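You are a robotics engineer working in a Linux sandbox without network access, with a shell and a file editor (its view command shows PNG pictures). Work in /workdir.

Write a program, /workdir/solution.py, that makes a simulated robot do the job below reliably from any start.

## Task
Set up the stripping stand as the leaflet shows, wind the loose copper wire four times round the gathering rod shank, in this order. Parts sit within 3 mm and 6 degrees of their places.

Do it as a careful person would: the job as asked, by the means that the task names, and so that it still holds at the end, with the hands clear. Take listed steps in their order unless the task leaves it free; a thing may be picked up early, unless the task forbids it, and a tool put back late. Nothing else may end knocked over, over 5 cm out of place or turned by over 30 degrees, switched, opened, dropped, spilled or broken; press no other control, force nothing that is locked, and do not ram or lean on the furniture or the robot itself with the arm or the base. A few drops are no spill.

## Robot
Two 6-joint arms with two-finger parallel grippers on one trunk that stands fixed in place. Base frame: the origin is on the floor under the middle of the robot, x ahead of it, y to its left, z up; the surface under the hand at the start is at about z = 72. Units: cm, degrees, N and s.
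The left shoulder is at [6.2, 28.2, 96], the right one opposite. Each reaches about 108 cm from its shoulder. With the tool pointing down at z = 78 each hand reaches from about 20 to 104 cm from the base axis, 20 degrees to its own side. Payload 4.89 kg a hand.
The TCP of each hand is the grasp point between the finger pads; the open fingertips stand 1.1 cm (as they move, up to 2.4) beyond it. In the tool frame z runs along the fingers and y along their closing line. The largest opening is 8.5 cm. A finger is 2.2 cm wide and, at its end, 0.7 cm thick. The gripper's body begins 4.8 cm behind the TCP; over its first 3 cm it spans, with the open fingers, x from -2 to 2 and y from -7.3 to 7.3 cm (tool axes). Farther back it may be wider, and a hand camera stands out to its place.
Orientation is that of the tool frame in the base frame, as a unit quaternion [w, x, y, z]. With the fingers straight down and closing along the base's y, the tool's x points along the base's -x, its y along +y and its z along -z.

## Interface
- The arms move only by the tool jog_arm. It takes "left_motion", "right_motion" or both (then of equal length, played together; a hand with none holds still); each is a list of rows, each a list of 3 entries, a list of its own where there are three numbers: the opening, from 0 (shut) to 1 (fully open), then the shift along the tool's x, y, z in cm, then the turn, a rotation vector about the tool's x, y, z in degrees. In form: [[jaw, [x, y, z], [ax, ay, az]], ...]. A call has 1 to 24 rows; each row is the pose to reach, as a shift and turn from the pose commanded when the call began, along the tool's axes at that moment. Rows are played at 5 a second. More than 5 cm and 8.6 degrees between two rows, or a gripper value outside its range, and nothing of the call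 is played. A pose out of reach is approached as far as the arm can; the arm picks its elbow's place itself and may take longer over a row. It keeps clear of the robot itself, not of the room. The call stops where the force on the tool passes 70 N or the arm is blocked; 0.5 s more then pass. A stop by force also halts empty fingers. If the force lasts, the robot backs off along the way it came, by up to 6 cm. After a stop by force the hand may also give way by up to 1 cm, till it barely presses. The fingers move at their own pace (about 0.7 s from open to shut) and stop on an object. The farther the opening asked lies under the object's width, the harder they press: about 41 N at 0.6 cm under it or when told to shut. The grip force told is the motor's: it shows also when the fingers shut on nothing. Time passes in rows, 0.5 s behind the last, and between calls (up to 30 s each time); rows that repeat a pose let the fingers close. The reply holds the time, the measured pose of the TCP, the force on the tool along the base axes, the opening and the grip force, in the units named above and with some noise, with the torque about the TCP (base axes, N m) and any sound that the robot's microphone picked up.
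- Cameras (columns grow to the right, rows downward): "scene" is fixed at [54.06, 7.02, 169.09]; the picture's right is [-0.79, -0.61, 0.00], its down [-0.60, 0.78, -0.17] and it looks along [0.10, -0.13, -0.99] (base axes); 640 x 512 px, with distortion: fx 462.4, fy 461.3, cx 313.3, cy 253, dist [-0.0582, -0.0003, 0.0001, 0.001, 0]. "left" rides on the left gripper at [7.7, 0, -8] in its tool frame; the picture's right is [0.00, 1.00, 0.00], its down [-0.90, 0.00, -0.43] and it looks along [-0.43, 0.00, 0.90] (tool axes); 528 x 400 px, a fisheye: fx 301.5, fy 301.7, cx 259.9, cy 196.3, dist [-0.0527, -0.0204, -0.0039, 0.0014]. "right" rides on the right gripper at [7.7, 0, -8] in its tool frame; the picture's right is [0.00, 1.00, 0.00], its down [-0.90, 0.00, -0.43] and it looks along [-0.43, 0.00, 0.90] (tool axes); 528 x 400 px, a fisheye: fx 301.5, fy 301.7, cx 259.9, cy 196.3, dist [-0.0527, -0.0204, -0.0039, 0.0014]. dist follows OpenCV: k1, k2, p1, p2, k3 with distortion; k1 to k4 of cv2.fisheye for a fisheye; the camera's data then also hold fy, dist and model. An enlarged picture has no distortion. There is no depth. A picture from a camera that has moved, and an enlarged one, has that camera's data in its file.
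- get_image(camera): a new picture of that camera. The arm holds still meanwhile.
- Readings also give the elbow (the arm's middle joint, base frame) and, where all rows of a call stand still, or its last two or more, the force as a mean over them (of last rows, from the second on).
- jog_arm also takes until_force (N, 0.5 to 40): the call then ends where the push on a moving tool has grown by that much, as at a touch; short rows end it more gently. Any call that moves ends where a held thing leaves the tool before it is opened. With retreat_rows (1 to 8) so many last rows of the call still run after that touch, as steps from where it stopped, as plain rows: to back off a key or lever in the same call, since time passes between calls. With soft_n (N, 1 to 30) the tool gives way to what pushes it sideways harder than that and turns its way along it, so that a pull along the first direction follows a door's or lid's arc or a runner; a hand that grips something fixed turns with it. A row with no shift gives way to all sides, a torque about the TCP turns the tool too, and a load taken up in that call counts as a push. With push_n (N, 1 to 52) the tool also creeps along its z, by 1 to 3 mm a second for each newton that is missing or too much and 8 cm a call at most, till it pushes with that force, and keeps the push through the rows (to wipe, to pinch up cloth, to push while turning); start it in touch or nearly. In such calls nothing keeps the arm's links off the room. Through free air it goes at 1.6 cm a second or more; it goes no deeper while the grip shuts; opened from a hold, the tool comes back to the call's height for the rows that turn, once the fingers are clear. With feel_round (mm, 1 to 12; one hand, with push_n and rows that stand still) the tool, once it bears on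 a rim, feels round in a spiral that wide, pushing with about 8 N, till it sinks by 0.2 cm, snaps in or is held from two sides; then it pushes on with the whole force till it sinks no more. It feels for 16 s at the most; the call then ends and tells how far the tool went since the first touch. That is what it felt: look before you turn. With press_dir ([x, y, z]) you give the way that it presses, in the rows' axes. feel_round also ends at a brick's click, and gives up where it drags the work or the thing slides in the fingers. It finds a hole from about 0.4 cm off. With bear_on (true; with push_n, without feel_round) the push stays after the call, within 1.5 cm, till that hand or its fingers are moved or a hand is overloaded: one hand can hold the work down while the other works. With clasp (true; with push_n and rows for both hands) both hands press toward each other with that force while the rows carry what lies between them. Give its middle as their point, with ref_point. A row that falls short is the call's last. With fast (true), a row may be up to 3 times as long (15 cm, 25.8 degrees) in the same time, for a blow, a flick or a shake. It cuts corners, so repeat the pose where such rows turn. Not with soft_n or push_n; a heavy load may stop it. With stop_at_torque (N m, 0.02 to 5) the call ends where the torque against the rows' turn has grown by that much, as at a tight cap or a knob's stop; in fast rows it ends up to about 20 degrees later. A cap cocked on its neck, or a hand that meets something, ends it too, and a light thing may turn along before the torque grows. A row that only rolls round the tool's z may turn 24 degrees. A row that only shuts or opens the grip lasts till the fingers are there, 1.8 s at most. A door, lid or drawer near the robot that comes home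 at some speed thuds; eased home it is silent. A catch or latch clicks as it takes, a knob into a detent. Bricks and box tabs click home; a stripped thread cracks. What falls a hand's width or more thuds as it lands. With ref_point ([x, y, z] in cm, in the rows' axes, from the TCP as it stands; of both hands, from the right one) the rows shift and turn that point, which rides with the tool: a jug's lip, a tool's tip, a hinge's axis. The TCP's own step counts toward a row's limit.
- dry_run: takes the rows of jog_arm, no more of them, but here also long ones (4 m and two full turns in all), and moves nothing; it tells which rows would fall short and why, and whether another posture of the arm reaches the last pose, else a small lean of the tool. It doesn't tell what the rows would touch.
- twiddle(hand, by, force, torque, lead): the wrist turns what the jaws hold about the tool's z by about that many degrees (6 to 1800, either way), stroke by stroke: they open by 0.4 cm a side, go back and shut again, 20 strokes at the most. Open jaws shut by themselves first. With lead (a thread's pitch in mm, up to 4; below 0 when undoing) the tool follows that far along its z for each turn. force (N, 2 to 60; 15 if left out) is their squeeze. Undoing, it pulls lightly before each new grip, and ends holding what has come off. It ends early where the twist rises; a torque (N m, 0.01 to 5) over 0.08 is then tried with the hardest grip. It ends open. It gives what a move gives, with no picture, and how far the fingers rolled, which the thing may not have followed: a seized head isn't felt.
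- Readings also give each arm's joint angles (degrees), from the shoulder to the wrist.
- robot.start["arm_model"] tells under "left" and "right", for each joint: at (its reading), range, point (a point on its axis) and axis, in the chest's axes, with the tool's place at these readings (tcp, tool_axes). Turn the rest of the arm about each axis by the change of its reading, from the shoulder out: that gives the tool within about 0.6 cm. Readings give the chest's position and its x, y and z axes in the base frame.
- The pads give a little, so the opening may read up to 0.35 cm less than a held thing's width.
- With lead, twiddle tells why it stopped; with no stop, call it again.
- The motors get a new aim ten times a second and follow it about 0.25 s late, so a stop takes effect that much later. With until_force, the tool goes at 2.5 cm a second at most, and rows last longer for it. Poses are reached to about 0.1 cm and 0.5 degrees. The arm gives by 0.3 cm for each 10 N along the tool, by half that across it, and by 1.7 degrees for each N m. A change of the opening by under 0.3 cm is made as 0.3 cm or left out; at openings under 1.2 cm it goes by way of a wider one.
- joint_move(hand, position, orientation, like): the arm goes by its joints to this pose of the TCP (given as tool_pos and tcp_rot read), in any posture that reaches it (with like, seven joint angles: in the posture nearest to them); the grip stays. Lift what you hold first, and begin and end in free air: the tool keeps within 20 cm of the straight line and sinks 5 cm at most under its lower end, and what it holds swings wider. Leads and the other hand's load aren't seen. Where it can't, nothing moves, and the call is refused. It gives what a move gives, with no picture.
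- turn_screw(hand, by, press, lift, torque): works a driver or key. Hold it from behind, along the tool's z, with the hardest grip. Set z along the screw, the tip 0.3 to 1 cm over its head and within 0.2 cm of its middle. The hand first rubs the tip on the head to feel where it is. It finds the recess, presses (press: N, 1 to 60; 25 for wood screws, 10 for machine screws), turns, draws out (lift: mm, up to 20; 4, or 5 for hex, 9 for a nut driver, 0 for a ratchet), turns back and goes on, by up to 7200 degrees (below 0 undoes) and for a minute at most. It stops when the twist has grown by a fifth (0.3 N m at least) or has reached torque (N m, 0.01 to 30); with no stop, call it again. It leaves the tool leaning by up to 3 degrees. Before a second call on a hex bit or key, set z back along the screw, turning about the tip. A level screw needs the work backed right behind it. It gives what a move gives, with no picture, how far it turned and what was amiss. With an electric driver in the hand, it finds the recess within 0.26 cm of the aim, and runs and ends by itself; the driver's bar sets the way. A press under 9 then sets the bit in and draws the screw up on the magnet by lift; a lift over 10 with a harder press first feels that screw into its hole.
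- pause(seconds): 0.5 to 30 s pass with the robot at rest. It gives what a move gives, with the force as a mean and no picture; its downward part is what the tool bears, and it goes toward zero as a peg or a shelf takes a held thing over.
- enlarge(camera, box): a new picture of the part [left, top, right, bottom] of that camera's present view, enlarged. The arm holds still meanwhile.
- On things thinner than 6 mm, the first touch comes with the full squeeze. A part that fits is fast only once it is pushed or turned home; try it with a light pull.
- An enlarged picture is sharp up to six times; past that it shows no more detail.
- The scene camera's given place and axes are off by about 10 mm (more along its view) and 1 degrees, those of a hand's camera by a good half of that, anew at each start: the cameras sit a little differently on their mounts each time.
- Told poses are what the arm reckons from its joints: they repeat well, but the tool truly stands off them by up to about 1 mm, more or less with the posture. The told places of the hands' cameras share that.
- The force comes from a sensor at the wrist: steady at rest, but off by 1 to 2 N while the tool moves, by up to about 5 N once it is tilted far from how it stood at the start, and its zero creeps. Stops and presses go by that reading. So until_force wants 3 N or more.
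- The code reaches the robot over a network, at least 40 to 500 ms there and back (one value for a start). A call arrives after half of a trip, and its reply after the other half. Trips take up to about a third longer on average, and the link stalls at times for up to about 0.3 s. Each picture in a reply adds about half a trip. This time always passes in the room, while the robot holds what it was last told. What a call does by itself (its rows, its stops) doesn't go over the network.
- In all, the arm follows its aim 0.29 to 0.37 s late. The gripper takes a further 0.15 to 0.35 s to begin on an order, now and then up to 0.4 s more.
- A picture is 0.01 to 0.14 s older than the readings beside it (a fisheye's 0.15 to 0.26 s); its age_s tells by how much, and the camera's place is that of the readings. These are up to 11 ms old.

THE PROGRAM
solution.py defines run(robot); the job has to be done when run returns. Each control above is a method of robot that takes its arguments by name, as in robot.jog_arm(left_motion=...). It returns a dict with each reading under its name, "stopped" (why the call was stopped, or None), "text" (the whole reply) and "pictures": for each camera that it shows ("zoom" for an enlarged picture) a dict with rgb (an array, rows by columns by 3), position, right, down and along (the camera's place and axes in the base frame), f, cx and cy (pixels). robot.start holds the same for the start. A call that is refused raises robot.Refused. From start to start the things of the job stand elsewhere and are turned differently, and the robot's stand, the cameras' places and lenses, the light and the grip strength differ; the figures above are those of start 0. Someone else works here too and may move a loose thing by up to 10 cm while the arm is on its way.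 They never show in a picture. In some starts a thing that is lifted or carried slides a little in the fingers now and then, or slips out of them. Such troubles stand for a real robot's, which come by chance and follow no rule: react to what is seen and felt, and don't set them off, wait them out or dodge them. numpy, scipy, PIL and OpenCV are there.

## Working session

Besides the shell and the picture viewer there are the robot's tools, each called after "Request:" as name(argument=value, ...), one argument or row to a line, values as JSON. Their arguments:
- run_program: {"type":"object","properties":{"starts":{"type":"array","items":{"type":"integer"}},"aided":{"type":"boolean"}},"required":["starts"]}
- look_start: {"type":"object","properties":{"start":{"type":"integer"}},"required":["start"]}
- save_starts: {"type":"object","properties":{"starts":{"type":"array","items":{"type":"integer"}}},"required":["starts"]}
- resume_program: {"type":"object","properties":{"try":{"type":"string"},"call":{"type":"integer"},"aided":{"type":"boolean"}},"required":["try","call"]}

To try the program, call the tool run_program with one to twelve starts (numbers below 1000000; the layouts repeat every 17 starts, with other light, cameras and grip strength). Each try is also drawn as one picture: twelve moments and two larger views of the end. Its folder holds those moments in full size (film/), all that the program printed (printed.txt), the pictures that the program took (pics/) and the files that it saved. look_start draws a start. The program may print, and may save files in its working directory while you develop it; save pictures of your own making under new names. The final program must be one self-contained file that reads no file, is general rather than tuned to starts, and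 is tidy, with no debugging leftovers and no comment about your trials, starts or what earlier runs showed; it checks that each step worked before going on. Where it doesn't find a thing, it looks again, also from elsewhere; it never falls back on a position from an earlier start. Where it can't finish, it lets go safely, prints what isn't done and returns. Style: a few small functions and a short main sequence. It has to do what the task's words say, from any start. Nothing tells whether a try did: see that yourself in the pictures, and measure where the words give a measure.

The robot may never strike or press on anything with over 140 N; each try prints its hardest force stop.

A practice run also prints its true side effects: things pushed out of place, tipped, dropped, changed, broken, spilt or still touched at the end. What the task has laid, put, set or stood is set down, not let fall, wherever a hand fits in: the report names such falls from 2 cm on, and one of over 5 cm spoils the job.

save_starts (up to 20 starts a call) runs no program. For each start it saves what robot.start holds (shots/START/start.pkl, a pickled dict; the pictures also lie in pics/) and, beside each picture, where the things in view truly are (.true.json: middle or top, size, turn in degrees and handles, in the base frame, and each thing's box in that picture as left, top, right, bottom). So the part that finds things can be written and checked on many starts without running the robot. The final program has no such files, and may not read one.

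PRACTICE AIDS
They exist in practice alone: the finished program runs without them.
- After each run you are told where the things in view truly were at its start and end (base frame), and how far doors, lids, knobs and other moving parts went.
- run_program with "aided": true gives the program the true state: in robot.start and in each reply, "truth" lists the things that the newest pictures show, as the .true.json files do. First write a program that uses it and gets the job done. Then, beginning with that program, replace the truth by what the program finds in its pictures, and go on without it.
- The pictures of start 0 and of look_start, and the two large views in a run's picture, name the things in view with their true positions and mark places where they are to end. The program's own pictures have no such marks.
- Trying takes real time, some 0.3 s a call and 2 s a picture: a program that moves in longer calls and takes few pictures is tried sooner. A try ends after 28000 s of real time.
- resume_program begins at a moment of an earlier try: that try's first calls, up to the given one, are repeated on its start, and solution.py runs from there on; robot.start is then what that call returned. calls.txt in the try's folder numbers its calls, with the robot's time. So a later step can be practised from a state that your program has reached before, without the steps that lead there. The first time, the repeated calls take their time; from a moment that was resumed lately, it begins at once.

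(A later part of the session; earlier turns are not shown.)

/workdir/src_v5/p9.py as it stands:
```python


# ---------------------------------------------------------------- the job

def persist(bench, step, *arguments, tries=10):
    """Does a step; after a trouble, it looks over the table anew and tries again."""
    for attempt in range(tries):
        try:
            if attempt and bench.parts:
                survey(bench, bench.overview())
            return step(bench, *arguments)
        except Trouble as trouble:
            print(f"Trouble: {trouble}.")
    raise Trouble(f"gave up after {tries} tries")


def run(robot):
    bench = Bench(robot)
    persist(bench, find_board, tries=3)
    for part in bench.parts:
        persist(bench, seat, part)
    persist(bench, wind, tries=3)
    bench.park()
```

```bash
cd /workdir && cat src/p5.py src/p9.py
```

```text
# ---------------------------------------------------------------- seeing the wire

STRIDE = 0.25  # between the points of a traced wire


def copper_lines(view):
    """For each pixel: how much it looks like a lone, thin copper line, up to 1, and the cosine
    and sine of twice that line's angle."""
    red, offsets = view.colour[..., 0] - view.colour[..., 2], grid(*[range(-8, 9)] * 2, [0])
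    angles, lines = np.arange(0, 180, 15), []
    for angle in angles:
        across, along = (offsets @ heading(turn - angle) for turn in (0, 90))
        kernels = [np.exp(-along ** 2 / 18 - (across - at) ** 2 / 0.6) for at in (0, -2.8, 2.8)]
        middle, *sides = [cv2.filter2D(red, -1, k.reshape(17, 17) / k.sum()) for k in kernels]
        lines.append(np.maximum(middle - np.max(sides, 0), 0))
    strength = np.tanh(np.max(lines, 0) / 0.07)
    strength = np.maximum(strength - cv2.GaussianBlur(strength, (0, 0), 7), 0)
    return np.dstack([strength, np.stack(lines, -1) ** 3 @ heading(2 * angles)[:, :2]]).astype(np.float32)


def shows_wire(view, lines, points, ways):
    """How well the view shows a wire that runs through each point in each of the ways."""
    strength, cosine, sine = np.nan_to_num(view.sample(points, lines)).T
    seen = heading(np.degrees(np.arctan2(sine, cosine)) / 2) @ view.frame[:3, :3].T
    normals = unit(np.cross(points - place_of(view.frame), seen))
    return np.sqrt(strength)[:, None] * np.exp(-(normals @ ways.T / 0.35) ** 2)


def wire_points(views, solids):
    """Points outside of the solids that may be wire, its way at each, and how well it shows."""
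    sights, cloud = [(view, copper_lines(view)) for view in views], []
    for view, lines in sights:
        pixels = RANDOM.permutation(np.argwhere(lines[..., 0] > 0.3)[:, ::-1])[:1500]
        rays = np.c_[(pixels - view.centre) / view.focal, np.ones(len(pixels))] @ view.frame[:3, :3].T
        drops = np.arange(TABLE + 0.3, TABLE + 19, 0.07) - view.frame[2, 3]
        points = place_of(view.frame) + (rays / rays[:, 2:])[:, None] * drops[:, None]
        support = sum(np.nan_to_num(other.sample(points, seen)[..., 0]) ** 0.5 for other, seen in sights)
        cloud.extend(points[range(len(points)), support.argmax(1)])
    cloud, ways = np.array(cloud)[gaps(np.array(cloud), solids) > 0], unit(RANDOM.normal(size=(400, 3)))
    support = np.sort([shows_wire(*sight, cloud, ways) for sight in sights], 0)[-6:].mean(0)
    order = np.argsort(-support.max(1))
    kept = order[np.sort(np.unique(cloud[order] // 0.15, axis=0, return_index=True)[1])[:1200]]
    return cloud[kept], ways[support[kept].argmax(1)], support[kept].max(1)


def free_end(cloud, ways, support, anchors):
    """The longest clear run of wire that leads out from the anchors, as points up to its tip."""
    steps = cloud[:, None] - cloud
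    lengths, aside = norm(steps, axis=-1), norm(np.cross(steps, ways), axis=-1)
    doubt = (np.maximum(0.82 - support, 0) / 0.25) ** 2 + (aside / (0.15 + 0.5 * lengths)) ** 2 / 2
    costs = lengths * (0.02 + doubt + doubt.T + lengths ** 2) * (lengths < 2)
    roots = np.flatnonzero(gaps(cloud, anchors) < 1.5)
    spent, before, _ = dijkstra(costs, False, roots, True, min_only=True)
    runs = {}
    for i in np.argsort(spent)[:np.isfinite(spent).sum()]:
        runs[i] = runs.get(before[i], []) + [i]
    return cloud[max(runs.values(), key=lambda run: lengths[run[1:], run[:-1]].sum() - spent[run[-1]], default=[])]


def trace_wire(bench, views):
    """The wire's free end as evenly spaced points up to its tip, and their sweeps round the rod.

    Where it runs to the edge of the views, more are taken.
    """
    *_, rod, armature = bench.parts
    body, begun = (armature.pose, (1.8, 1.8, 3.8)), bool(bench.sweep)
    solids = bench.boxes(but=armature) + [body, (armature.pose, (0.6, 0.6, 8))]
    middles, clouds = [place_of(bench.board @ STAND_MIDDLE)], [wire_points(views, solids)]
    while True:
        run = free_end(*map(np.concatenate, zip(*clouds)), [body] + [(rod.pose, ROD.half - 0.4)] * begun)
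        if len(run) < 4:
            raise Trouble("the wire's free end was not found")
        if norm(run[-1] - middles, axis=1).min() < 11 or len(middles) > 2:
            break
        middles.append(run[-1])
        clouds.append(wire_points(close_views(bench, ALL_ROUND, run[-1]), solids))
    along = np.r_[0, np.cumsum(norm(np.diff(run, axis=0), axis=1))]
    run = np.column_stack([np.interp(np.arange(0, along[-1], STRIDE), along, axis) for axis in run.T])
    sweeps = np.unwrap(bearing(transform(inv(rod.seat), run)), period=360)
    return run, sweeps + 360 * round((bench.sweep - sweeps[-1]) / 360) * begun


def holds_wire(bench, hand):
    """Whether the hand's camera sees a copper line run sideways from the fingertips."""
    tip = place_of(hand.pose @ pose(fingertip(0) * Z))
    view = hand.look(tip + 2.5 * unit((place_of(bench.parts[2].seat) - tip) * (1, 1, 0)), 5)
    strength, level, _ = copper_lines(view).transpose(2, 0, 1)
    marks = (strength > 0.25) & (level > 0) & (view.rgb[..., 0] > 1.4 * view.rgb[..., 2] + 8)
    _, labels, sizes, _ = cv2.connectedComponentsWithStats(cv2.dilate(np.uint8(marks), np.ones((7, 7))))
    scale = view.focal / norm(tip - place_of(view.frame))
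    near = norm(np.argwhere(marks)[:, ::-1] - view.pixels(tip[None]), axis=1) < 2.2 * scale
    return sizes[labels[marks][near], cv2.CC_STAT_WIDTH].max(initial=0) > 2.3 * scale


# ---------------------------------------------------------------- winding the wire

TURNS = 4
FULL_SWEEP = 360 * TURNS + 160  # a wire that merely passes the rod sweeps nearly half a turn
LAST_SWEEP = FULL_SWEEP + 60  # the wire springs back
TURN_LENGTH = 3.3
COIL_HEIGHT = 4.8  # of the fingertips over the rod's middle


def pinch_pose(hand, point, yaw=0.0, lean=(0, 0, 0)):
    """The tool pose, shut and within reach, that has its fingertips at the point."""
    return hand.within_reach(tool(point, yaw, lean) @ pose(-fingertip(0) * Z), fingertip(0))


def pinch(bench, run):
    """Pinches the wire as near to its tip as there is room; tells with which hand and where.

    The fingers slant along the wire, so that it leaves them at their end and cannot ring them.
    """
    options, boxes = [], bench.boxes()
    strain = {hand: 2 * hand.effort(*round_rod(bench, hand, [0], [16]), -9) for hand in bench.hands}
    for i in range(max(len(run) - 6, 2), 1, -2):
        way = unit(run[min(i + 3, len(run) - 1)] - run[max(i - 3, 0)])
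        for slant, depth, flip in grid((35, 20, 0), (0.35, 0.05), (0, 180)):
            lean = np.clip(slant - np.degrees(np.arcsin(way[2])), -20, 45) * unit(np.cross(Z, way))
            for hand in bench.hands:
                frame = pinch_pose(hand, run[i] - depth * Z, bearing(way) + flip, lean)
                effort = hand.effort(frame, 0) + strain[hand] - 0.7 * i - 0.25 * slant - 20 * depth
                options.append((effort, hand, frame, i))
    for effort, hand, frame, i in sorted(options, key=lambda option: option[0]):
        body = transform(raised(frame, [0, 2.5, 5]), hand_points(2.0))
        if effort < np.inf and clearance(body, boxes[2:]) > 0.1 and clearance(body, boxes[:2]) > -0.1:
            bench.park(bench.other(hand))
            hand.travel(hand.within_reach(raised(frame, 7)), boxes, jaw=2.0)
            hand.feel(frame, force=6, step=0.5)
            hand.grip(0)
            return hand, i
    raise Trouble("there is no room to pinch the wire")


def round_rod(bench, hand, sweeps, radii):
    """Tool poses that have the fingertips at these sweeps and distances from the rod."""
    points = np.clip(radii, 2.4, 17.5)[:, None] * heading(np.array(sweeps)) + COIL_HEIGHT * Z
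    return [pinch_pose(hand, point) for point in transform(bench.parts[2].seat, points)]


def distance_from_rod(bench, hand):
    return norm(place_of(inv(bench.parts[2].seat) @ hand.pose @ pose(fingertip(0) * Z))[:2])


def draw_off(bench, hand, start, loose):
    """Leads the pinched wire past the rod, and draws off what the turns will take, or what comes.

    loose is how far from the rod it reaches as it is. Tells the sweep and the reach after that.
    """
    taut = np.copysign(max(abs(start), 200), start)
    frames = round_rod(bench, hand, np.linspace(start, taut, 12),
                       np.linspace(max(distance_from_rod(bench, hand), 4), max(loose, 4), 12))
    hand.move(hand.within_reach(raised(hand.pose, frames[0][2, 3] - hand.pose[2, 3])), step=1.5)
    hand.move(*frames, step=2.2)
    needed = max(4 + TURN_LENGTH * (LAST_SWEEP - abs(taut)) / 360, loose)
    short = hand.feel(*round_rod(bench, hand, [taut], [needed]), force=4, step=0.5)
    return taut, needed - short


def lead_round(bench, hand, start, reach):
    """Leads the wire round the rod, ever nearer as it is used up; looks that it is still held."""
    sweeps = np.copysign(np.r_[abs(start), np.arange(abs(start) // 15 * 15 + 15, LAST_SWEEP, 15), LAST_SWEEP], start)
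    frames = round_rod(bench, hand, sweeps, reach - TURN_LENGTH * abs(sweeps - start) / 360)
    looks = np.flatnonzero((sweeps % 180 == 90) & (abs(sweeps - start) > 45))
    for first, last in itertools.pairwise([0, *looks, len(sweeps) - 1]):
        bench.sweep = sweeps[first]
        hand.move(*frames[first:last + 1], step=2.2)
        if last in looks and not holds_wire(bench, hand):
            raise Trouble("the wire is not in the fingers")


def wind(bench):
    """Winds the wire till it is seen to lie round the rod, with all parts true before and after."""
    for _ in range(4):
        run, sweeps = trace_wire(bench, true_up(bench))
        if abs(sweeps[-1]) > FULL_SWEEP - 80:
            return
        hand, i = pinch(bench, run)
        try:
            loose = STRIDE * i - norm(place_of(inv(bench.parts[2].seat) @ pose(run[0]))[:2])
            lead_round(bench, hand, *draw_off(bench, hand, sweeps[i], loose))
        finally:
            hand.grip(3.0)
            hand.move(hand.within_reach(raised(hand.pose, 7)), step=2)
    raise Trouble("the wire did not stay on the rod")


# ---------------------------------------------------------------- the job

def set_up_and_wind(bench):
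    for part in bench.parts:
        if not part.seated:
            seat(bench, part)
    wind(bench)


def persist(bench, step, tries):
    """Does a step; after a trouble, it looks over the table anew and tries again."""
    for attempt in range(tries):
        try:
            if attempt and bench.parts:
                survey(bench, bench.overview())
            return step(bench)
        except Trouble as trouble:
            print(f"Trouble: {trouble}.")
    raise Trouble(f"gave up after {tries} tries")


def run(robot):
    bench = Bench(robot)
    try:
        persist(bench, find_board, 4)
        persist(bench, set_up_and_wind, 20)
        print("The stand is set up and the wire is wound.")
    except Trouble as trouble:
        undone = [f"the {part.kind.name} is not seated" for part in bench.parts if not part.seated]
        undone = undone if bench.parts else ["the stand is not set up"]
        print(f"Not done, {trouble}: {', '.join(undone + ['the wire is not wound'])}.")
    with contextlib.suppress(Trouble):
        bench.park()
```

```bash
cd /workdir && cat src/p3.py && cat harness.py && cat tmp/snip.py && cat tv.py
```

```text
# ---------------------------------------------------------------- the hands

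DOWN = np.diag([-1.0, 1.0, -1.0, 1.0])
CAMERA = pose((7.7, 0, -8)) @ turned(Y, -25.46) @ turned(Z, 90)
TABLE_BOX = (pose((70, 0, TABLE - 20)), (90, 150, 20))


def tool(place, yaw=0.0, lean=(0, 0, 0)):
    """A tool that points down, is turned by yaw and then leans by a rotation vector."""
    return pose(place, lean) @ turned(Z, yaw) @ DOWN


def fingertip(opening):
    """How far the fingertips stand beyond the TCP."""
    return 2.4 - 1.3 * (opening / 8.5) ** 2.6


def hand_boxes(frame, opening):
    tip, pad = fingertip(opening), opening / 2
    parts = [((0, 0, -6.3), (2, 3.75, 1.5)), ((0, 0, -11.5), (3.6, 4.2, 3.7)),
             ((0, 0, -21), (4.8, 4.8, 6)), ((8.2, 0, -9.6), (2, 1.8, 2.2)), ((5, 0, -12), (2.5, 1, 1))]
    for side in (-1, 1):
        parts += [((0, side * (pad + 0.35), tip - 0.3), (1.1, 0.35, 0.3)),
                  ((0, side * (pad + 0.7), tip - 2.3), (1.1, 0.7, 1.7)),
                  ((0, side * (pad + 1.9), tip - 5), (1.7, 1.9, 1)),
                  ((0, side * (pad / 4 + 4.6), tip - 8), (1.7, 1.7, 2))]
    return [(frame @ pose(middle), half) for middle, half in parts]


@functools.cache
def hand_points(opening):
    return np.concatenate([filled(frame, half, 0.5 * min(half) + 0.5)
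                           for frame, half in hand_boxes(pose(), opening)])


class Hand:
    """One arm with its gripper and camera."""

    def __init__(self, robot, name, readings):
        self.robot, self.name, self.readings = robot, name, readings
        self.side = 1 if name == "left" else -1
        self.shoulder = np.array([6, 42 * self.side, 96])
        self.jaw, self.mount = self.opening, pose()

    @property
    def pose(self):
        frame = pose(self.readings[self.name + "_tool_pos"])
        frame[:3, :3] = Rotation.from_quat(np.roll(self.readings[self.name + "_tcp_rot"], -1)).as_matrix()
        return frame

    @property
    def opening(self):
        return self.readings[self.name + "_opening"]

    def posture(self, frame):
        """The arm's stretch, the swing and the roll of its wrist, and the tool's yaw and lean."""
        along = frame[..., :3, 2]
        wrist = place_of(frame) - 24.23 * along - self.shoulder
        offset = np.arcsin(12.75 / np.maximum(norm(wrist[..., :2], axis=-1), 13))
        azimuth = bearing(wrist) + self.side * np.degrees(offset)
        ahead, beside = heading(azimuth), heading(azimuth + 90)
        forearm = wrist - 10 * unit(np.cross(along, beside))
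        lean = unit(np.cross(along, Z)) * np.degrees(np.arccos(np.clip(-along[..., 2:], -1, 1)))
        roll = wrapped(bearing(-(pose(turn=-lean) @ frame)[..., :3, 0]) - azimuth)
        stretch = np.hypot((forearm * ahead).sum(-1), forearm[..., 2])
        return stretch, (along * beside).sum(-1), roll, azimuth + roll, lean

    def effort(self, frame, spare=1.0):
        """How awkward a pose is for this arm; endless where it is too near the arm's limits."""
        stretch, swing, roll, _, lean = self.posture(frame)
        lean, across = norm(lean, axis=-1), np.maximum(-self.side * frame[..., 1, 3], 0)
        room = np.min([stretch - 27, (80.4 - stretch) / 1.2, (0.95 - abs(swing)) / 0.07,
                       (168 - abs(roll)) / 10, (71 - lean) / 8], 0)
        return np.where(room > spare, (lean / 20) ** 2 + (roll / 110) ** 2 + (across / 18) ** 2, np.inf)

    def within_reach(self, frame, pivot=0.0):
        """The pose, leaning outward about a point on the tool's z as far as the reach needs."""
        point = pose(place_of(frame) + pivot * frame[:3, 2])
        axis = unit(np.cross(place_of(frame) - self.shoulder, Z))
        for angle in range(45):
            leaning = point @ turned(axis, angle) @ inv(point) @ frame
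            if self.posture(leaning)[0] < 80.5:
                break
        return leaning

    def between(self, *stations, step=4.0):
        """Poses on straight ways between the stations, along which the wrist stays in its range."""
        way = []
        for start, end in zip(stations, stations[1:]):
            (*_, yaw0, lean0), (*_, yaw1, lean1) = self.posture(start), self.posture(end)
            count = max(norm(place_of(end - start)) / step, (abs(yaw1 - yaw0) + norm(lean1 - lean0)) / 6.5)
            ends = np.r_[place_of(start), yaw0, lean0], np.r_[place_of(end), yaw1, lean1]
            way += [self.within_reach(tool(at[:3], at[3], at[4:]))
                    for at in np.linspace(*ends, int(count) + 2)[1:]]
        return way

    def play(self, poses, **options):
        """Moves through the poses; tells whether the arm stopped on the way."""
        while len(poses):
            shifts = inv(self.pose) @ np.array(poses[:22])
            rows = [[min(self.jaw / 8.5, 1), place_of(s).tolist(), turn_of(s).tolist()] for s in shifts]
            try:
                self.readings.update(self.robot.jog_arm(**{self.name + "_motion": rows}, **options))
            except self.robot.Refused as refusal:
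                raise Trouble(f"the {self.name} arm did not get there ({refusal})")
            if self.readings["stopped"]:
                return True
            poses = poses[22:]
        return False

    def move(self, *stations, step=4.0):
        """Moves through free air by way of the stations, and comes to rest."""
        way = self.between(self.pose, *stations, step=step)
        if self.play(way + way[-1:]) or norm(place_of(self.pose - way[-1])) > 1.5:
            raise Trouble(f"the {self.name} arm was stopped on its way")

    def feel(self, *stations, force=5, step=0.3):
        """Moves gently until something is touched; tells how far short of the end it stopped."""
        self.play(self.between(self.pose, *stations, step=step), until_force=force)
        return norm(place_of(self.pose - stations[-1]))

    def grip(self, opening):
        self.jaw = opening
        self.play([self.pose])
        return self.opening

    def travel(self, goal, boxes, load=np.zeros((0, 3)), floor=0.0, step=4.0, jaw=None):
        """Goes up, across and down to the goal, as low as the boxes and the floor allow."""
        self.jaw = self.jaw if jaw is None else jaw
        start, body = self.pose, np.concatenate([hand_points(self.jaw), load])
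        lowest = max(start[2, 3], goal[2, 3], floor)
        for height in np.arange(lowest, lowest + 30, 2):
            top = [self.within_reach(raised(end, height - end[2, 3])) for end in (start, goal)]
            if all(clearance(transform(at, body), boxes) > 2 for at in self.between(*top)):
                return self.move(*top, goal, step=step)
        raise Trouble(f"the {self.name} hand has no free way")

    def look(self, target, size):
        """An enlarged picture that shows size cm to all sides of the target."""
        local = transform(inv(self.pose @ CAMERA), np.array([target]))[0]
        pixel = (260, 196) + 301 * unit(local[:2]) * np.arccos(unit(local)[2])
        reach = np.clip(301 * np.arctan(size / norm(local)), 30, 196)
        pixel = np.clip(pixel, reach, (527 - reach, 399 - reach))
        box = [int(edge) for edge in np.r_[pixel - reach, pixel + reach]]
        picture = self.robot.enlarge(camera=self.name, box=box)["pictures"]["zoom"]
        return View(picture, self.name, self.mount)

    def vantage(self, target, azimuth, pitch, distance, boxes):
        """A free pose, if any, from which the camera sees the target from about this direction.

        The first box only keeps the hand out; the others also block the sight.
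        """
        options, body = grid(range(-90, 91, 15), (0, 8, 16, 24), range(0, 25, 3)), hand_points(8.5)
        for turn, steeper, farther in sorted(options, key=lambda o: abs(o) @ (0.5, 0.6, 1)):
            frame = tool(target, azimuth + turn + 180) @ turned(Y, pitch + steeper - 72)
            back = (distance + farther) * (CAMERA @ turned(X, 7.5))[:3, 2]
            frame = frame @ pose(-place_of(CAMERA) - back)
            sight = np.linspace(target, place_of(frame @ CAMERA), 30)[7:]
            if (self.effort(frame) < np.inf and clearance(transform(frame, body), boxes) > 3
                    and clearance(sight, boxes[1:]) > 0.5):
                return frame
        return None


# ======== dev harness (never in the final program)
import pickle, time, traceback
np.set_printoptions(precision=2, suppress=True, linewidth=200)
LOG = dict(n=0, truth={}, calls=0, t0=time.time(), fits=0)
def say(*a):
    print(f"[{LOG['calls']}|{LOG['readings']['time_s']:.0f}]", *a, flush=True)
class Spy:
    def __init__(s, robot): s.robot = robot; s.start = robot.start; s.Refused = robot.Refused
    def __getattr__(s, name):
        def call(**k):
            r = getattr(s.robot, name)(**k); LOG['calls'] += 1
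            if r.get('truth'): LOG['truth'] = r['truth']
            if 'pictures' in r and r['pictures']: LOG['pic_truth'] = r.get('truth')
            extra = [x for x in r['text'].split('\n') if any(w in x.lower() for w in ('sound', 'thud', 'click', 'fell short', 'falls short', 'reach'))]
            if name == 'jog_arm' and (extra or r['stopped'] and 'until_force' not in k): say('   !', (r['stopped'] or '')[:110], [x[:140] for x in extra])
            if 'push_n' in k: say('   push:', r['stopped'], r['text'][:200].replace('\n', ' | ') if 'feel_round' in k else '', r['left_tool_pos' if 'left_motion' in k else 'right_tool_pos'])
            return r
        return call
_view = View.__init__
def view_init(self, picture, camera, mount):
    _view(self, picture, camera, mount); LOG['n'] += 1; self.n = LOG['n']; self.truth = LOG.get('pic_truth'); self.picture = {k: v for k, v in picture.items()}
View.__init__ = view_init
NAMES = {'fork': 'stand fork', 'rod': 'gathering rod', 'armature': 'scorched armature', 'fork block': 'slotted block', 'rod block': 'rod block'}
def versus(kind, T, views):
    c = [t for v in views[::-1] for t in (v.truth or []) if t['name'] == NAMES.get(kind.name)]
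    if not c: return ''
    t = min(c, key=lambda t: norm(place_of(T) - t['centre']))
    return f"err {place_of(T) - t['centre']} true yaw {t.get('yaw')} tilt {t.get('tilt')}"
def dump(tag, views, **k):
    LOG['fits'] += 1
    pickle.dump(dict(views=[(v.picture, v.camera, v.mount, v.truth) for v in views], **k), open(f"f{LOG['fits']:03d}_{tag}.pkl", 'wb'))
    return LOG['fits']
_search, _refine = search, refine
def search(kind, views, *a, **k):
    global refine
    refine = _refine
    T, s = _search(kind, views, *a, **k)
    refine = spy_refine
    n = dump('search', views, kind=kind.name, a=a, k=k, T=T) if len(kind.rests) > 1 else ''
    if len(kind.rests) > 1 and (a or LOG['calls'] > 45 or s < .45): say(f'search{n}', kind.name, f'{s:.2f}', place_of(T), 'z', T[:3, 2], versus(kind, T, views))
    return T, s
def spy_refine(kind, guess, views, spread, about=None, span=(-99, 99)):
    T, s = _refine(kind, guess, views, spread, about, span)
    n = dump('refine', views, kind=kind.name, guess=guess, spread=spread, about=about, span=span, T=T)
    say(f'  fit{n}', kind.name, s, 'moved', place_of(T - guess), turn_of(T @ inv(guess)).round(1), versus(kind, T, views))
    return T, s
refine = spy_refine
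_plan = plan
def plan(bench, part, aim):
    t = time.time(); hand = _plan(bench, part, aim)
    if hand is None: say('no plan'); return None
    a, b = hand.posture(part.pose @ part.hold), hand.posture(placing(bench, hand, part))
    say('plan', hand.name, f'w {part.width} pick yaw {a[3]:.0f} lean {a[4].round()} place yaw {b[3]:.0f} lean {b[4].round()} {time.time() - t:.1f}s')
    return hand
_feel = Hand.feel
def feel(self, *st, **k):
    r = _feel(self, *st, **k)
    say(f'  feel {self.name} short {r:.2f}', self.readings[self.name + '_wrist_force'], self.opening)
    return r
Hand.feel = feel
_bench = Bench.__init__
def bench_init(self, robot):
    _bench(self, robot); LOG['readings'] = self.hands[0].readings; LOG['bench'] = self
Bench.__init__ = bench_init
def save_state(bench):
    pickle.dump(dict(board=bench.board, mounts=[h.mount for h in bench.hands], blocks=[b.pose for b in bench.blocks], parts=[(p.pose, p.seat, p.seated) for p in bench.parts], sweep=bench.sweep), open(f"state_{LOG['calls']}.pkl", 'wb'))
_seat, _wind, _persist = seat, wind, persist
def seat(bench, part):
    save_state(bench); say('===== seat', part.kind.name); _seat(bench, part)
def wind(bench):
    save_state(bench); say('===== wind'); LOG['winds'] = LOG.get('winds', 0) + 1
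    if LOG['winds'] > 2: raise SystemError('dev: enough')
    _wind(bench)
def persist(bench, step, tries): return _persist(bench, step, min(tries, 12))
def restore(robot, state):
    robot.start = robot.pause(seconds=0.5)
    bench = Bench(robot); bench.board = state['board']
    for h, m in zip(bench.hands, state['mounts']): h.mount = m
    bench.blocks = [Thing(k, p) for k, p in zip((FORK_BLOCK, ROD_BLOCK), state['blocks'])]
    for k, (p, s, d) in zip((FORK, FORK, ROD, ARMATURE), state['parts']):
        bench.parts.append(Thing(k, p, s)); bench.parts[-1].seated = d
    return bench
_run = run
def run(robot):
    try:
        _run(Spy(robot))
    except Exception:
        print(traceback.format_exc()[-300:])
    say('end', f"real {time.time() - LOG['t0']:.0f}s", 'pictures', LOG['n'])
_say = say
def say(*a):
    s = ' '.join(map(str, a))
    (LOG.get('f') or LOG.setdefault('f', open('log.txt', 'w'))).write(f"[{LOG['calls']}|{LOG['readings']['time_s']:.0f}] {s}\n"); LOG['f'].flush()
    if LOG.get('loud') or s.startswith(('end', '*')) or s.startswith('   !') and 'it sank' not in s: _say(s[:200])
def true_offsets(bench, views):
    t = [x for v in views[::-1] for x in v.truth or []]
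    out = []
    for p in bench.parts:
        c = [np.array(x['centre']) - place_of(p.seat) for x in t if x['name'] == NAMES[p.kind.name]]
        out.append(min(c, key=norm)[:2].round(2).tolist() if c else None)
    return out
_inspect = inspect
def inspect(bench, parts, directions, **k):
    global refine
    if len(parts) > 1: refine = _refine
    V = _inspect(bench, parts, directions, **k)
    refine = spy_refine
    if len(parts) > 1:
        pickle.dump(dict(board=bench.board, mounts=[h.mount for h in bench.hands], blocks=[b.pose for b in bench.blocks], parts=[(p.pose, p.seat, p.seated) for p in bench.parts], sweep=bench.sweep), open(f"state_{LOG['calls']}.pkl", 'wb'))
        say('* seen', *['%.2f,%.2f' % tuple(place_of(p.pose - p.seat)[:2]) + '!' * (not p.seated) for p in parts], *(['true'] + ['%.2f,%.2f' % tuple(t or (9, 9)) for t in true_offsets(bench, V)[2:]] if V[0].truth else []))
    return V
_trace = trace_wire
def trace_wire(bench, views):
    n = dump('wire', views, board=bench.board, parts=[p.pose for p in bench.parts], seats=[p.seat for p in bench.parts], sweep=bench.sweep)
    run, sweeps = _trace(bench, views)
    say(f'* trace{n} len {len(run) / 4} sweep {sweeps[0]:.0f}..{sweeps[-1]:.0f} tip', transform(inv(bench.parts[2].seat), run[-1:])[0].round(1))
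    return run, sweeps
_pinch = pinch
def pinch(bench, run):
    hand, i = _pinch(bench, run); p = hand.posture(hand.pose)
    say(f'  pinch {hand.name} {(len(run) - i) / 4} from tip, yaw {p[3]:.0f} lean {p[4].round()}')
    return hand, i
_holds_wire = holds_wire
def holds_wire(bench, hand):
    look = hand.look; V = []
    hand.look = lambda *a: V.append(look(*a)) or V[-1]
    ok = _holds_wire(bench, hand); del hand.look
    tip = place_of(hand.pose @ pose(2.4 * Z))
    dump('held', V, tip=tip, rod=bench.parts[2].seat, sweep=bench.sweep, tool=hand.pose)
    say('  held', ok, round(bench.sweep), np.round(tip - place_of(bench.parts[2].seat), 1), hand.posture(hand.pose)[4].round(), hand.readings[hand.name + '_wrist_force'])
    return ok
_draw_off = draw_off
def draw_off(bench, hand, start, loose):
    r = _draw_off(bench, hand, start, loose); say(f'* drawn start {start:.0f} loose {loose:.1f} ->', np.round(r, 1), hand.readings[hand.name + '_wrist_force']); return r
def closeups(bench):
    rod = place_of(bench.parts[2].seat)
    dump('coil', [v for hand in bench.hands for v in bench.views(hand, rod + 2 * Z, 4.5, [(100, 35), (160, 35)], 22)])
_restore = restore
def restore(robot, state):
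    bench = _restore(robot, state); bench.sweep = state.get('sweep', 0.0); return bench
_run0 = _run
def _run(robot):
    try:
        _run0(robot)
    finally:
        closeups(LOG['bench']); LOG['bench'].park()
from devlib import *
import sys
ims=[]
for g in sys.argv[1:]:
    for f in sorted(glob.glob(g)):
        d=load(f); ims+=[cv2.resize(draw(v,[]),(400,400),interpolation=cv2.INTER_AREA) for v in d['V']]
sheet(ims,'tmp/a.png',4)
```

```bash
cd /workdir && ls runs/032_start45 runs/032_start40 && cat runs/032_start45/log.txt | tail -60 && python3 tv.py 'runs/032_start40/*coil.pkl'
```

```text
runs/032_start40:
calls.txt
f001_search.pkl
f002_search.pkl
f003_search.pkl
f004_search.pkl
f005_search.pkl
f006_refine.pkl
f007_refine.pkl
f008_refine.pkl
f009_refine.pkl
f010_search.pkl
f011_refine.pkl
f012_refine.pkl
f013_refine.pkl
f014_refine.pkl
f015_search.pkl
f016_refine.pkl
f017_refine.pkl
f018_refine.pkl
f019_refine.pkl
f020_search.pkl
f021_refine.pkl
f022_refine.pkl
f023_refine.pkl
f024_refine.pkl
f025_wire.pkl
f026_held.pkl
f027_held.pkl
f028_held.pkl
f029_held.pkl
f030_held.pkl
f031_held.pkl
f032_held.pkl
f033_held.pkl
f034_refine.pkl
f035_refine.pkl
f036_wire.pkl
f037_held.pkl
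f038_refine.pkl
f039_wire.pkl
f040_coil.pkl
film
film.png
log.txt
pics
printed.txt
solution.py
state_123.pkl
state_143.pkl
state_181.pkl
state_201.pkl
state_23.pkl
state_231.pkl
state_260.pkl
state_291.pkl
state_320.pkl
state_48.pkl
state_72.pkl
state_97.pkl

runs/032_start45:
calls.txt
f001_search.pkl
f002_search.pkl
f003_search.pkl
f004_search.pkl
f005_search.pkl
f006_refine.pkl
f007_refine.pkl
f008_refine.pkl
f009_refine.pkl
f010_search.pkl
f011_refine.pkl
f012_refine.pkl
f013_refine.pkl
f014_refine.pkl
f015_search.pkl
f016_refine.pkl
f017_refine.pkl
f018_refine.pkl
f019_refine.pkl
f020_search.pkl
f021_search.pkl
f022_search.pkl
f023_refine.pkl
f024_refine.pkl
f025_refine.pkl
f026_refine.pkl
f027_wire.pkl
f028_held.pkl
f029_held.pkl
f030_held.pkl
f031_held.pkl
f032_held.pkl
f033_held.pkl
f034_held.pkl
f035_held.pkl
f036_coil.pkl
film
film.png
log.txt
pics
printed.txt
solution.py
state_117.pkl
state_145.pkl
state_166.pkl
state_204.pkl
state_225.pkl
state_23.pkl
state_235.pkl
state_48.pkl
state_72.pkl
state_97.pkl
[40|112]   feel right short 1.36 [-0.5, 1.0, 1.2] 0.8
[48|134]   fit9 fork [0.83 0.91] moved [ 0.03 -0.04 -0.07] [ 0.2 -0.6 -0.5] err [ 0.05 -0.02 -0.07] true yaw -90.0 tilt 0
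[48|134] ===== seat fork
[52|142] search10 fork 0.73 [ 74.39 -27.78  77.18] z [ 0. -0.  1.] err [-0.01 -0.08 -0.02] true yaw -102.0 tilt 0
[52|142] plan right w 0.8 pick yaw -17 lean [ 0.  0. -0.] place yaw -0 lean [-0. -0.  0.] 0.0s
[54|147]   fit11 fork [0.74] moved [ 0.11 -0.03  0.07] [-2.  -2.9  1.4] err [ 0.1  -0.1   0.05] true yaw -102.0 tilt 0
[56|153]   feel right short 0.08 [0.1, -0.1, 0.2] 1.89
[62|165]   fit12 fork [0.89 0.95] moved [0.05 0.05 0.09] [0.  0.6 0. ] err [0.01 0.11 0.15] true yaw -90.0 tilt 0
[62|165]   fit13 fork [0.88 0.95] moved [0.02 0.05 0.12] [0. 0. 0.] err [-0.03  0.11  0.19] true yaw -90.0 tilt 0
[64|170]   feel right short 1.32 [-0.8, 0.3, 0.0] 0.8
[72|191]   fit14 fork [0.84 0.76] moved [ 0.01 -0.05 -0.05] [-1.  -0.7 -0.5] err [ 0.03 -0.02 -0.05] true yaw -90.0 tilt 0
[72|191] ===== seat rod
[77|204] search15 rod 0.60 [95.13 20.42 80.54] z [-0.  0.  1.] err [0.03 0.02 0.04] true yaw -88.0 tilt 0
[77|204] plan left w 1.0 pick yaw -11 lean [-1. -6.  0.] place yaw -25 lean [-3. -5.  0.] 0.3s
[79|210]   fit16 rod [0.62] moved [ 0.23 -0.08 -0.02] [-1.  -2.5 -0.2] err [ 0.26 -0.06  0.02] true yaw -88.0 tilt 0
[81|216]   feel left short 0.07 [-0.4, -0.4, -0.3] 2.08
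[87|226]   fit17 rod [0.6  0.68] moved [0.03 0.02 0.09] [-0.4 -0.9  0. ] err [-0.11  0.01  0.1 ] true yaw -102.0 tilt 0
[87|226]   fit18 rod [0.67 0.65] moved [-0.1   0.08  0.24] [-1.1 -2.4  0. ] err [-0.24  0.07  0.25] true yaw -102.0 tilt 0
[89|233]   feel left short 1.45 [-0.2, -0.4, 0.4] 1.01
[97|251]   fit19 rod [0.69 0.71] moved [-0.02  0.03 -0.12] [ 0.1 -0.1 -0.2] err [-0.    0.01 -0.07] true yaw -102.0 tilt 0
[97|251] ===== seat armature
[102|265] search20 armature 0.62 [74.57 11.77 73.72] z [0.67 0.74 0.03] err [ 0.07 -0.13 -0.08] true yaw 48.0 tilt 0
[102|265] no plan
[102|265] no plan
[102|265] no plan
[102|265] no plan
[102|265] no plan
[102|265] no plan
[105|281]   feel left short 1.29 [-0.2, 0.0, 0.3] 0.0
[106|281]    push: None  [67.61, 11.76, 76.92]
[117|308] search21 armature 0.65 [71.47  9.93 73.79] z [ 0.67  0.74 -0.01] err [ 0.17  0.03 -0.01] true yaw 48.0 tilt 35
[117|308] ===== seat armature
[122|328] search22 armature 0.64 [71.35  9.81 73.82] z [0.67 0.74 0.01] err [ 0.05 -0.09  0.02] true yaw 48.0 tilt 35
[122|328] plan right w 3.6 pick yaw 48 lean [ 0. -0.  0.] place yaw -90 lean [-0. -0.  0.] 0.0s
[125|340]   fit23 armature [0.66] moved [0.03 0.   0.04] [-0.2  0.1 -0.3] err [ 0.09 -0.09  0.06] true yaw 48.0 tilt 35
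[127|346]   feel right short 0.05 [-1.7, 0.7, 1.7] 5.65
[134|362]   fit24 armature [0.57 0.65] moved [-0.02 -0.04 -0.13] [1.2 0.  0. ] err [-0.07  0.05 -0.03] true yaw -90.0 tilt 66
[134|362]   fit25 armature [0.57 0.65] moved [-0.02 -0.04 -0.14] [1.2 0.  0. ] err [-0.07  0.05 -0.04] true yaw -90.0 tilt 66
[136|368]   feel right short 1.32 [-0.2, -0.2, -1.2] 3.28
[145|390]   fit26 armature [0.6  0.66] moved [-0.1  -0.01  0.18] [-0.1  0.1 -0.4] err [-0.08 -0.01  0.18] true yaw -90.0 tilt 54
[145|390] ===== wind
[166|444] * seen 0.00,-0.03 0.08,-0.06 0.02,0.01 -0.04,-0.01 true -0.02,0.02 -0.02,0.00
[166|444] * trace27 len 18.25 sweep 1..54 tip [ 7.1  9.9 -1.4]
[169|466]   feel left short 0.04 [-0.6, -0.7, -0.7] 1.99
[170|467]   pinch left 1.5 from tip, yaw 3 lean [-6. 11.  0.]
[174|479]   feel left short 2.67 [0.6, -0.7, -1.7] 0.0
[174|479] * drawn start 59 loose 11.5 -> [200.   14.7] [0.6, -0.7, -1.7]
[176|482]   held True 200 [ -0.  -14.1   4.7] [-6. -7.  0.] [-1.1, 0.2, -1.1]
[179|490]   held True 270 [ 0.  12.4  4.8] [ 0. -0.  0.] [-0.1, -1.6, -1.3]
[182|498]   held True 450 [  0.  -10.7   4.9] [-4. -5.  0.] [-1.3, 0.0, -1.8]
[185|506]   held True 630 [0.1 9.1 4.8] [ 0.  0. -0.] [0.7, -0.6, -1.2]
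[187|511]   held True 810 [-0.  -7.4  4.9] [-1. -2.  0.] [-0.9, -0.6, -1.4]
[189|516]   held True 990 [-0.   5.8  4.8] [-0.  0.  0.] [0.7, -0.8, -1.6]
[191|520]   held True 1170 [ 0.  -4.2  4.8] [ 0. -0.  0.] [-1.2, -0.9, -0.7]
[193|525]   held False 1350 [-0.   2.5  4.8] [ 0. -0.  0.] [1.2, -0.1, -0.6]
[204|548] ===== wind
[225|603] * seen -0.08,0.12 0.00,-0.09 0.47,-0.06 -0.32,-0.17 true 0.48,-0.08 -0.32,-0.20
[225|603] no plan
[235|628] ===== wind
[246|661] end real 622s pictures 80
```

View /workdir/tmp/a.png

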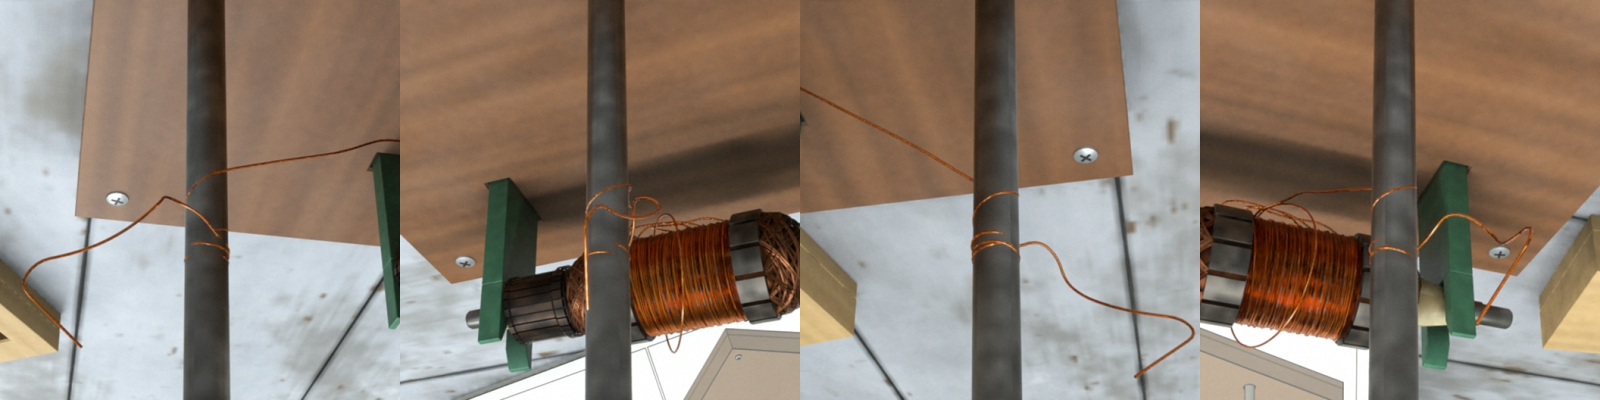

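```bash
cd /workdir && grep -A100 '===== wind' runs/032_start40/log.txt | cut -c1-200; cat th.py; cat devlib.py
```

```text
[123|295] ===== wind
[143|339] * seen 0.03,-0.09 0.11,-0.03 0.01,0.03 -0.05,0.04 true 0.02,0.00 0.03,0.02
[143|339] * trace25 len 15.5 sweep -30..39 tip [ 7.8  6.2 -0.3]
[145|355]   feel right short 0.02 [-0.3, 0.9, -0.9] 2.05
[146|357]   pinch right 5.5 from tip, yaw 48 lean [-18.   8.   0.]
[150|370]   feel right short 3.16 [0.5, 0.4, -0.2] 0.0
[150|370] * drawn start 50 loose 4.1 -> [200.   14.2] [0.5, 0.4, -0.2]
[152|373]   held True 200 [ -0.1 -13.6   4.8] [-0.  0.  0.] [-0.5, 0.1, -0.7]
[155|380]   held True 270 [ 0.1 11.9  4.8] [-0. -0.  0.] [1.0, -0.6, -0.1]
[158|387]   held True 450 [ -0.1 -10.3   4.7] [ 0. -0.  0.] [-0.6, 0.3, -0.5]
[161|394]   held True 630 [0.1 8.7 4.8] [-0.  0.  0.] [0.9, -0.3, 0.0]
[163|399]   held True 810 [-0.  -7.   4.7] [ 0.  0. -0.] [-0.8, 0.1, -0.9]
[165|403]   held True 990 [0.  5.3 4.8] [-0. -0.  0.] [0.8, 0.0, -0.2]
[167|407]   held True 1170 [ 0.  -3.7  4.8] [-0.  0.  0.] [-0.9, 0.4, -0.2]
[169|411]   held False 1350 [0.  2.4 4.8] [-0.  0.  0.] [0.9, 0.3, 0.0]
[181|433] ===== wind
[201|478] * seen 0.10,0.10 0.09,-0.01 0.22,-0.25 -0.17,-0.15 true 0.22,-0.30 -0.07,-0.18
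[201|478] plan right w 3.6 pick yaw 89 lean [-0.  0.  0.] place yaw 90 lean [ 0. 12. -0.] 0.0s
[204|486]   fit34 armature [0.7] moved [0.02 0.1  0.01] [0.8 0.5 0.8] err [-0.08  0.13  0.01] true yaw -90.0 tilt 14
[206|492]   feel right short 0.21 [-1.7, 0.2, 4.1] 5.69
[209|496]   feel right short 0.64 [-0.2, -0.1, -1.2] 3.28
[231|545] * seen 0.08,-0.02 0.12,0.03 0.41,0.02 -0.13,-0.05 true 0.42,0.00 -0.07,-0.08
[231|545] plan left w 1.0 pick yaw -29 lean [ 0.  3. -0.] place yaw -30 lean [ 0. -0.  0.] 0.0s
[234|554]   fit35 rod [0.59] moved [ 0.13 -0.1  -0.03] [-0.9 -1.7 -0.3] err [ 0.12 -0.08 -0.08] true yaw -101.0 tilt 3
[236|560]   feel left short 0.03 [0.2, 0.6, 0.4] 2.09
[239|565]   feel left short 0.50 [0.5, 0.6, 0.2] 1.01
[260|607] * seen 0.08,-0.04 0.08,0.03 0.19,-0.09 -0.14,-0.06 true 0.22,-0.10 -0.07,-0.08
[260|607] * trace36 len 7.0 sweep 1452..1438 tip [ 6.7 -0.2  7.2]
[262|620]   feel right short 0.04 [0.1, -0.1, 0.2] 2.02
[263|622]   pinch right 1.5 from tip, yaw 8 lean [-1.  5.  0.]
[266|628]   feel right short 0.04 [-0.5, 0.7, -0.4] 0.0
[266|628] * drawn start 1435 loose 3.7 -> [1435.    6.] [-0.5, 0.7, -0.4]
[268|631]   held True 1435 [0.  5.2 4.8] [ 0. -0.  0.] [0.1, -0.1, -0.2]
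[291|682] * seen 0.11,0.00 0.12,0.01 0.02,-0.27 0.01,-0.07 true 0.02,-0.30 0.13,-0.08
[291|682] plan left w 1.0 pick yaw -29 lean [ 2. -0.  0.] place yaw -30 lean [ 0. -0.  0.] 0.0s
[294|692]   fit38 rod [0.56] moved [ 0.11 -0.1   0.01] [-0.5 -2.1 -0.9] err [ 0.11 -0.07 -0.04] true yaw -92.0 tilt 3
[296|697]   feel left short 0.07 [0.2, 0.2, -0.1] 2.09
[299|702]   feel left short 0.44 [-0.1, -0.5, 0.5] 1.01
[320|745] * seen 0.11,0.01 0.08,0.01 -0.01,0.03 -0.11,-0.09 true 0.02,0.00 0.03,-0.08
[320|745] * trace39 len 6.0 sweep 1570..1606 tip [-2.9  0.7  6. ]
[331|781] end real 763s pictures 106
from devlib import *
import sys
ims=[]
for f in sorted(glob.glob(sys.argv[1]+'/*held.pkl'))+sorted(glob.glob(sys.argv[1]+'/*coil.pkl')):
    d=load(f); ims+=[cv2.resize(draw(v,[]),(400,400),interpolation=cv2.INTER_AREA) for v in d['V']]
sheet(ims,'tmp/a.png',4)
from core import *
import pickle,glob,time,json
def truth_of(start):
    tr=[]
    for f in glob.glob(f'shots/{start%17}/pics/*.true.json'):
        for t in json.load(open(f))['things']:
            if not any(t['name']==u['name'] and t.get('centre')==u.get('centre') for u in tr): tr.append(t)
    return tr
def draw(view,items,scale=1):
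    im=np.clip(view.rgb[...,::-1],0,255).astype(np.uint8).copy()
    im=cv2.resize(im,None,fx=scale,fy=scale,interpolation=cv2.INTER_CUBIC)
    for kind,T in items:
        eye=transform(inv(T),place_of(view.frame)[None]); side=unit(np.cross(kind.axis,unit(kind.base-eye)))
        e=transform(T,kind.base+kind.core*np.sign(side)+kind.radius*side)
        for u,v in (view.pixels(e)+.5)*scale-.5:
            if abs(u)<5000 and abs(v)<5000: cv2.circle(im,(int(u*16),int(v*16)),20,(255,255,0),-1,cv2.LINE_AA,4)
    return im
def survey_data(d):
    keep,_=pickle.load(open(d+'/views.pkl','rb'))
    V=[(View(p,c,pose()),tag) for p,c,tag in keep]
    wide=[v for v,t in V if t=='wide']; cal=[v for v,t in V if t=='cal']
    b,_=search(BOARD,wide); b,m=calibrate(cal,b)
    for v in wide: v.mount=m[v.camera]
    return wide,cal,b
KINDS={k.name:k for k in (FORK,ROD,ARMATURE,BOARD,FORK_BLOCK,ROD_BLOCK)}
def load(f):
    d=pickle.load(open(glob.glob(f)[0],'rb')); d['V']=[View(p,c,m) for p,c,m,t in d['views']]; d['truth']=[t for p,c,m,t in d['views']]; d['K']=KINDS.get(d.get('kind')); return d
def sheet(ims,out,n=None):
    n=n or len(ims); ims=list(ims)+[np.zeros_like(ims[0])]*(-len(ims)%n)
    cv2.imwrite(out,np.vstack([np.hstack(ims[i:i+n]) for i in range(0,len(ims),n)]))
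def boxdraw(im,v,boxes,scale=1,col=(0,255,255)):
    for F,h in boxes:
        c=transform(F,grid(*[(-x,x) for x in h])); p=(v.pixels(c)+.5)*scale-.5
        for i in range(8):
            for j in range(i):
                if bin(i^j).count('1')==1: cv2.line(im,tuple(int(x) for x in p[i]),tuple(int(x) for x in p[j]),col,1,cv2.LINE_AA)
    return im
```

```bash
cd /workdir && python3 th.py runs/032_start45
```

```text
(no output)
```

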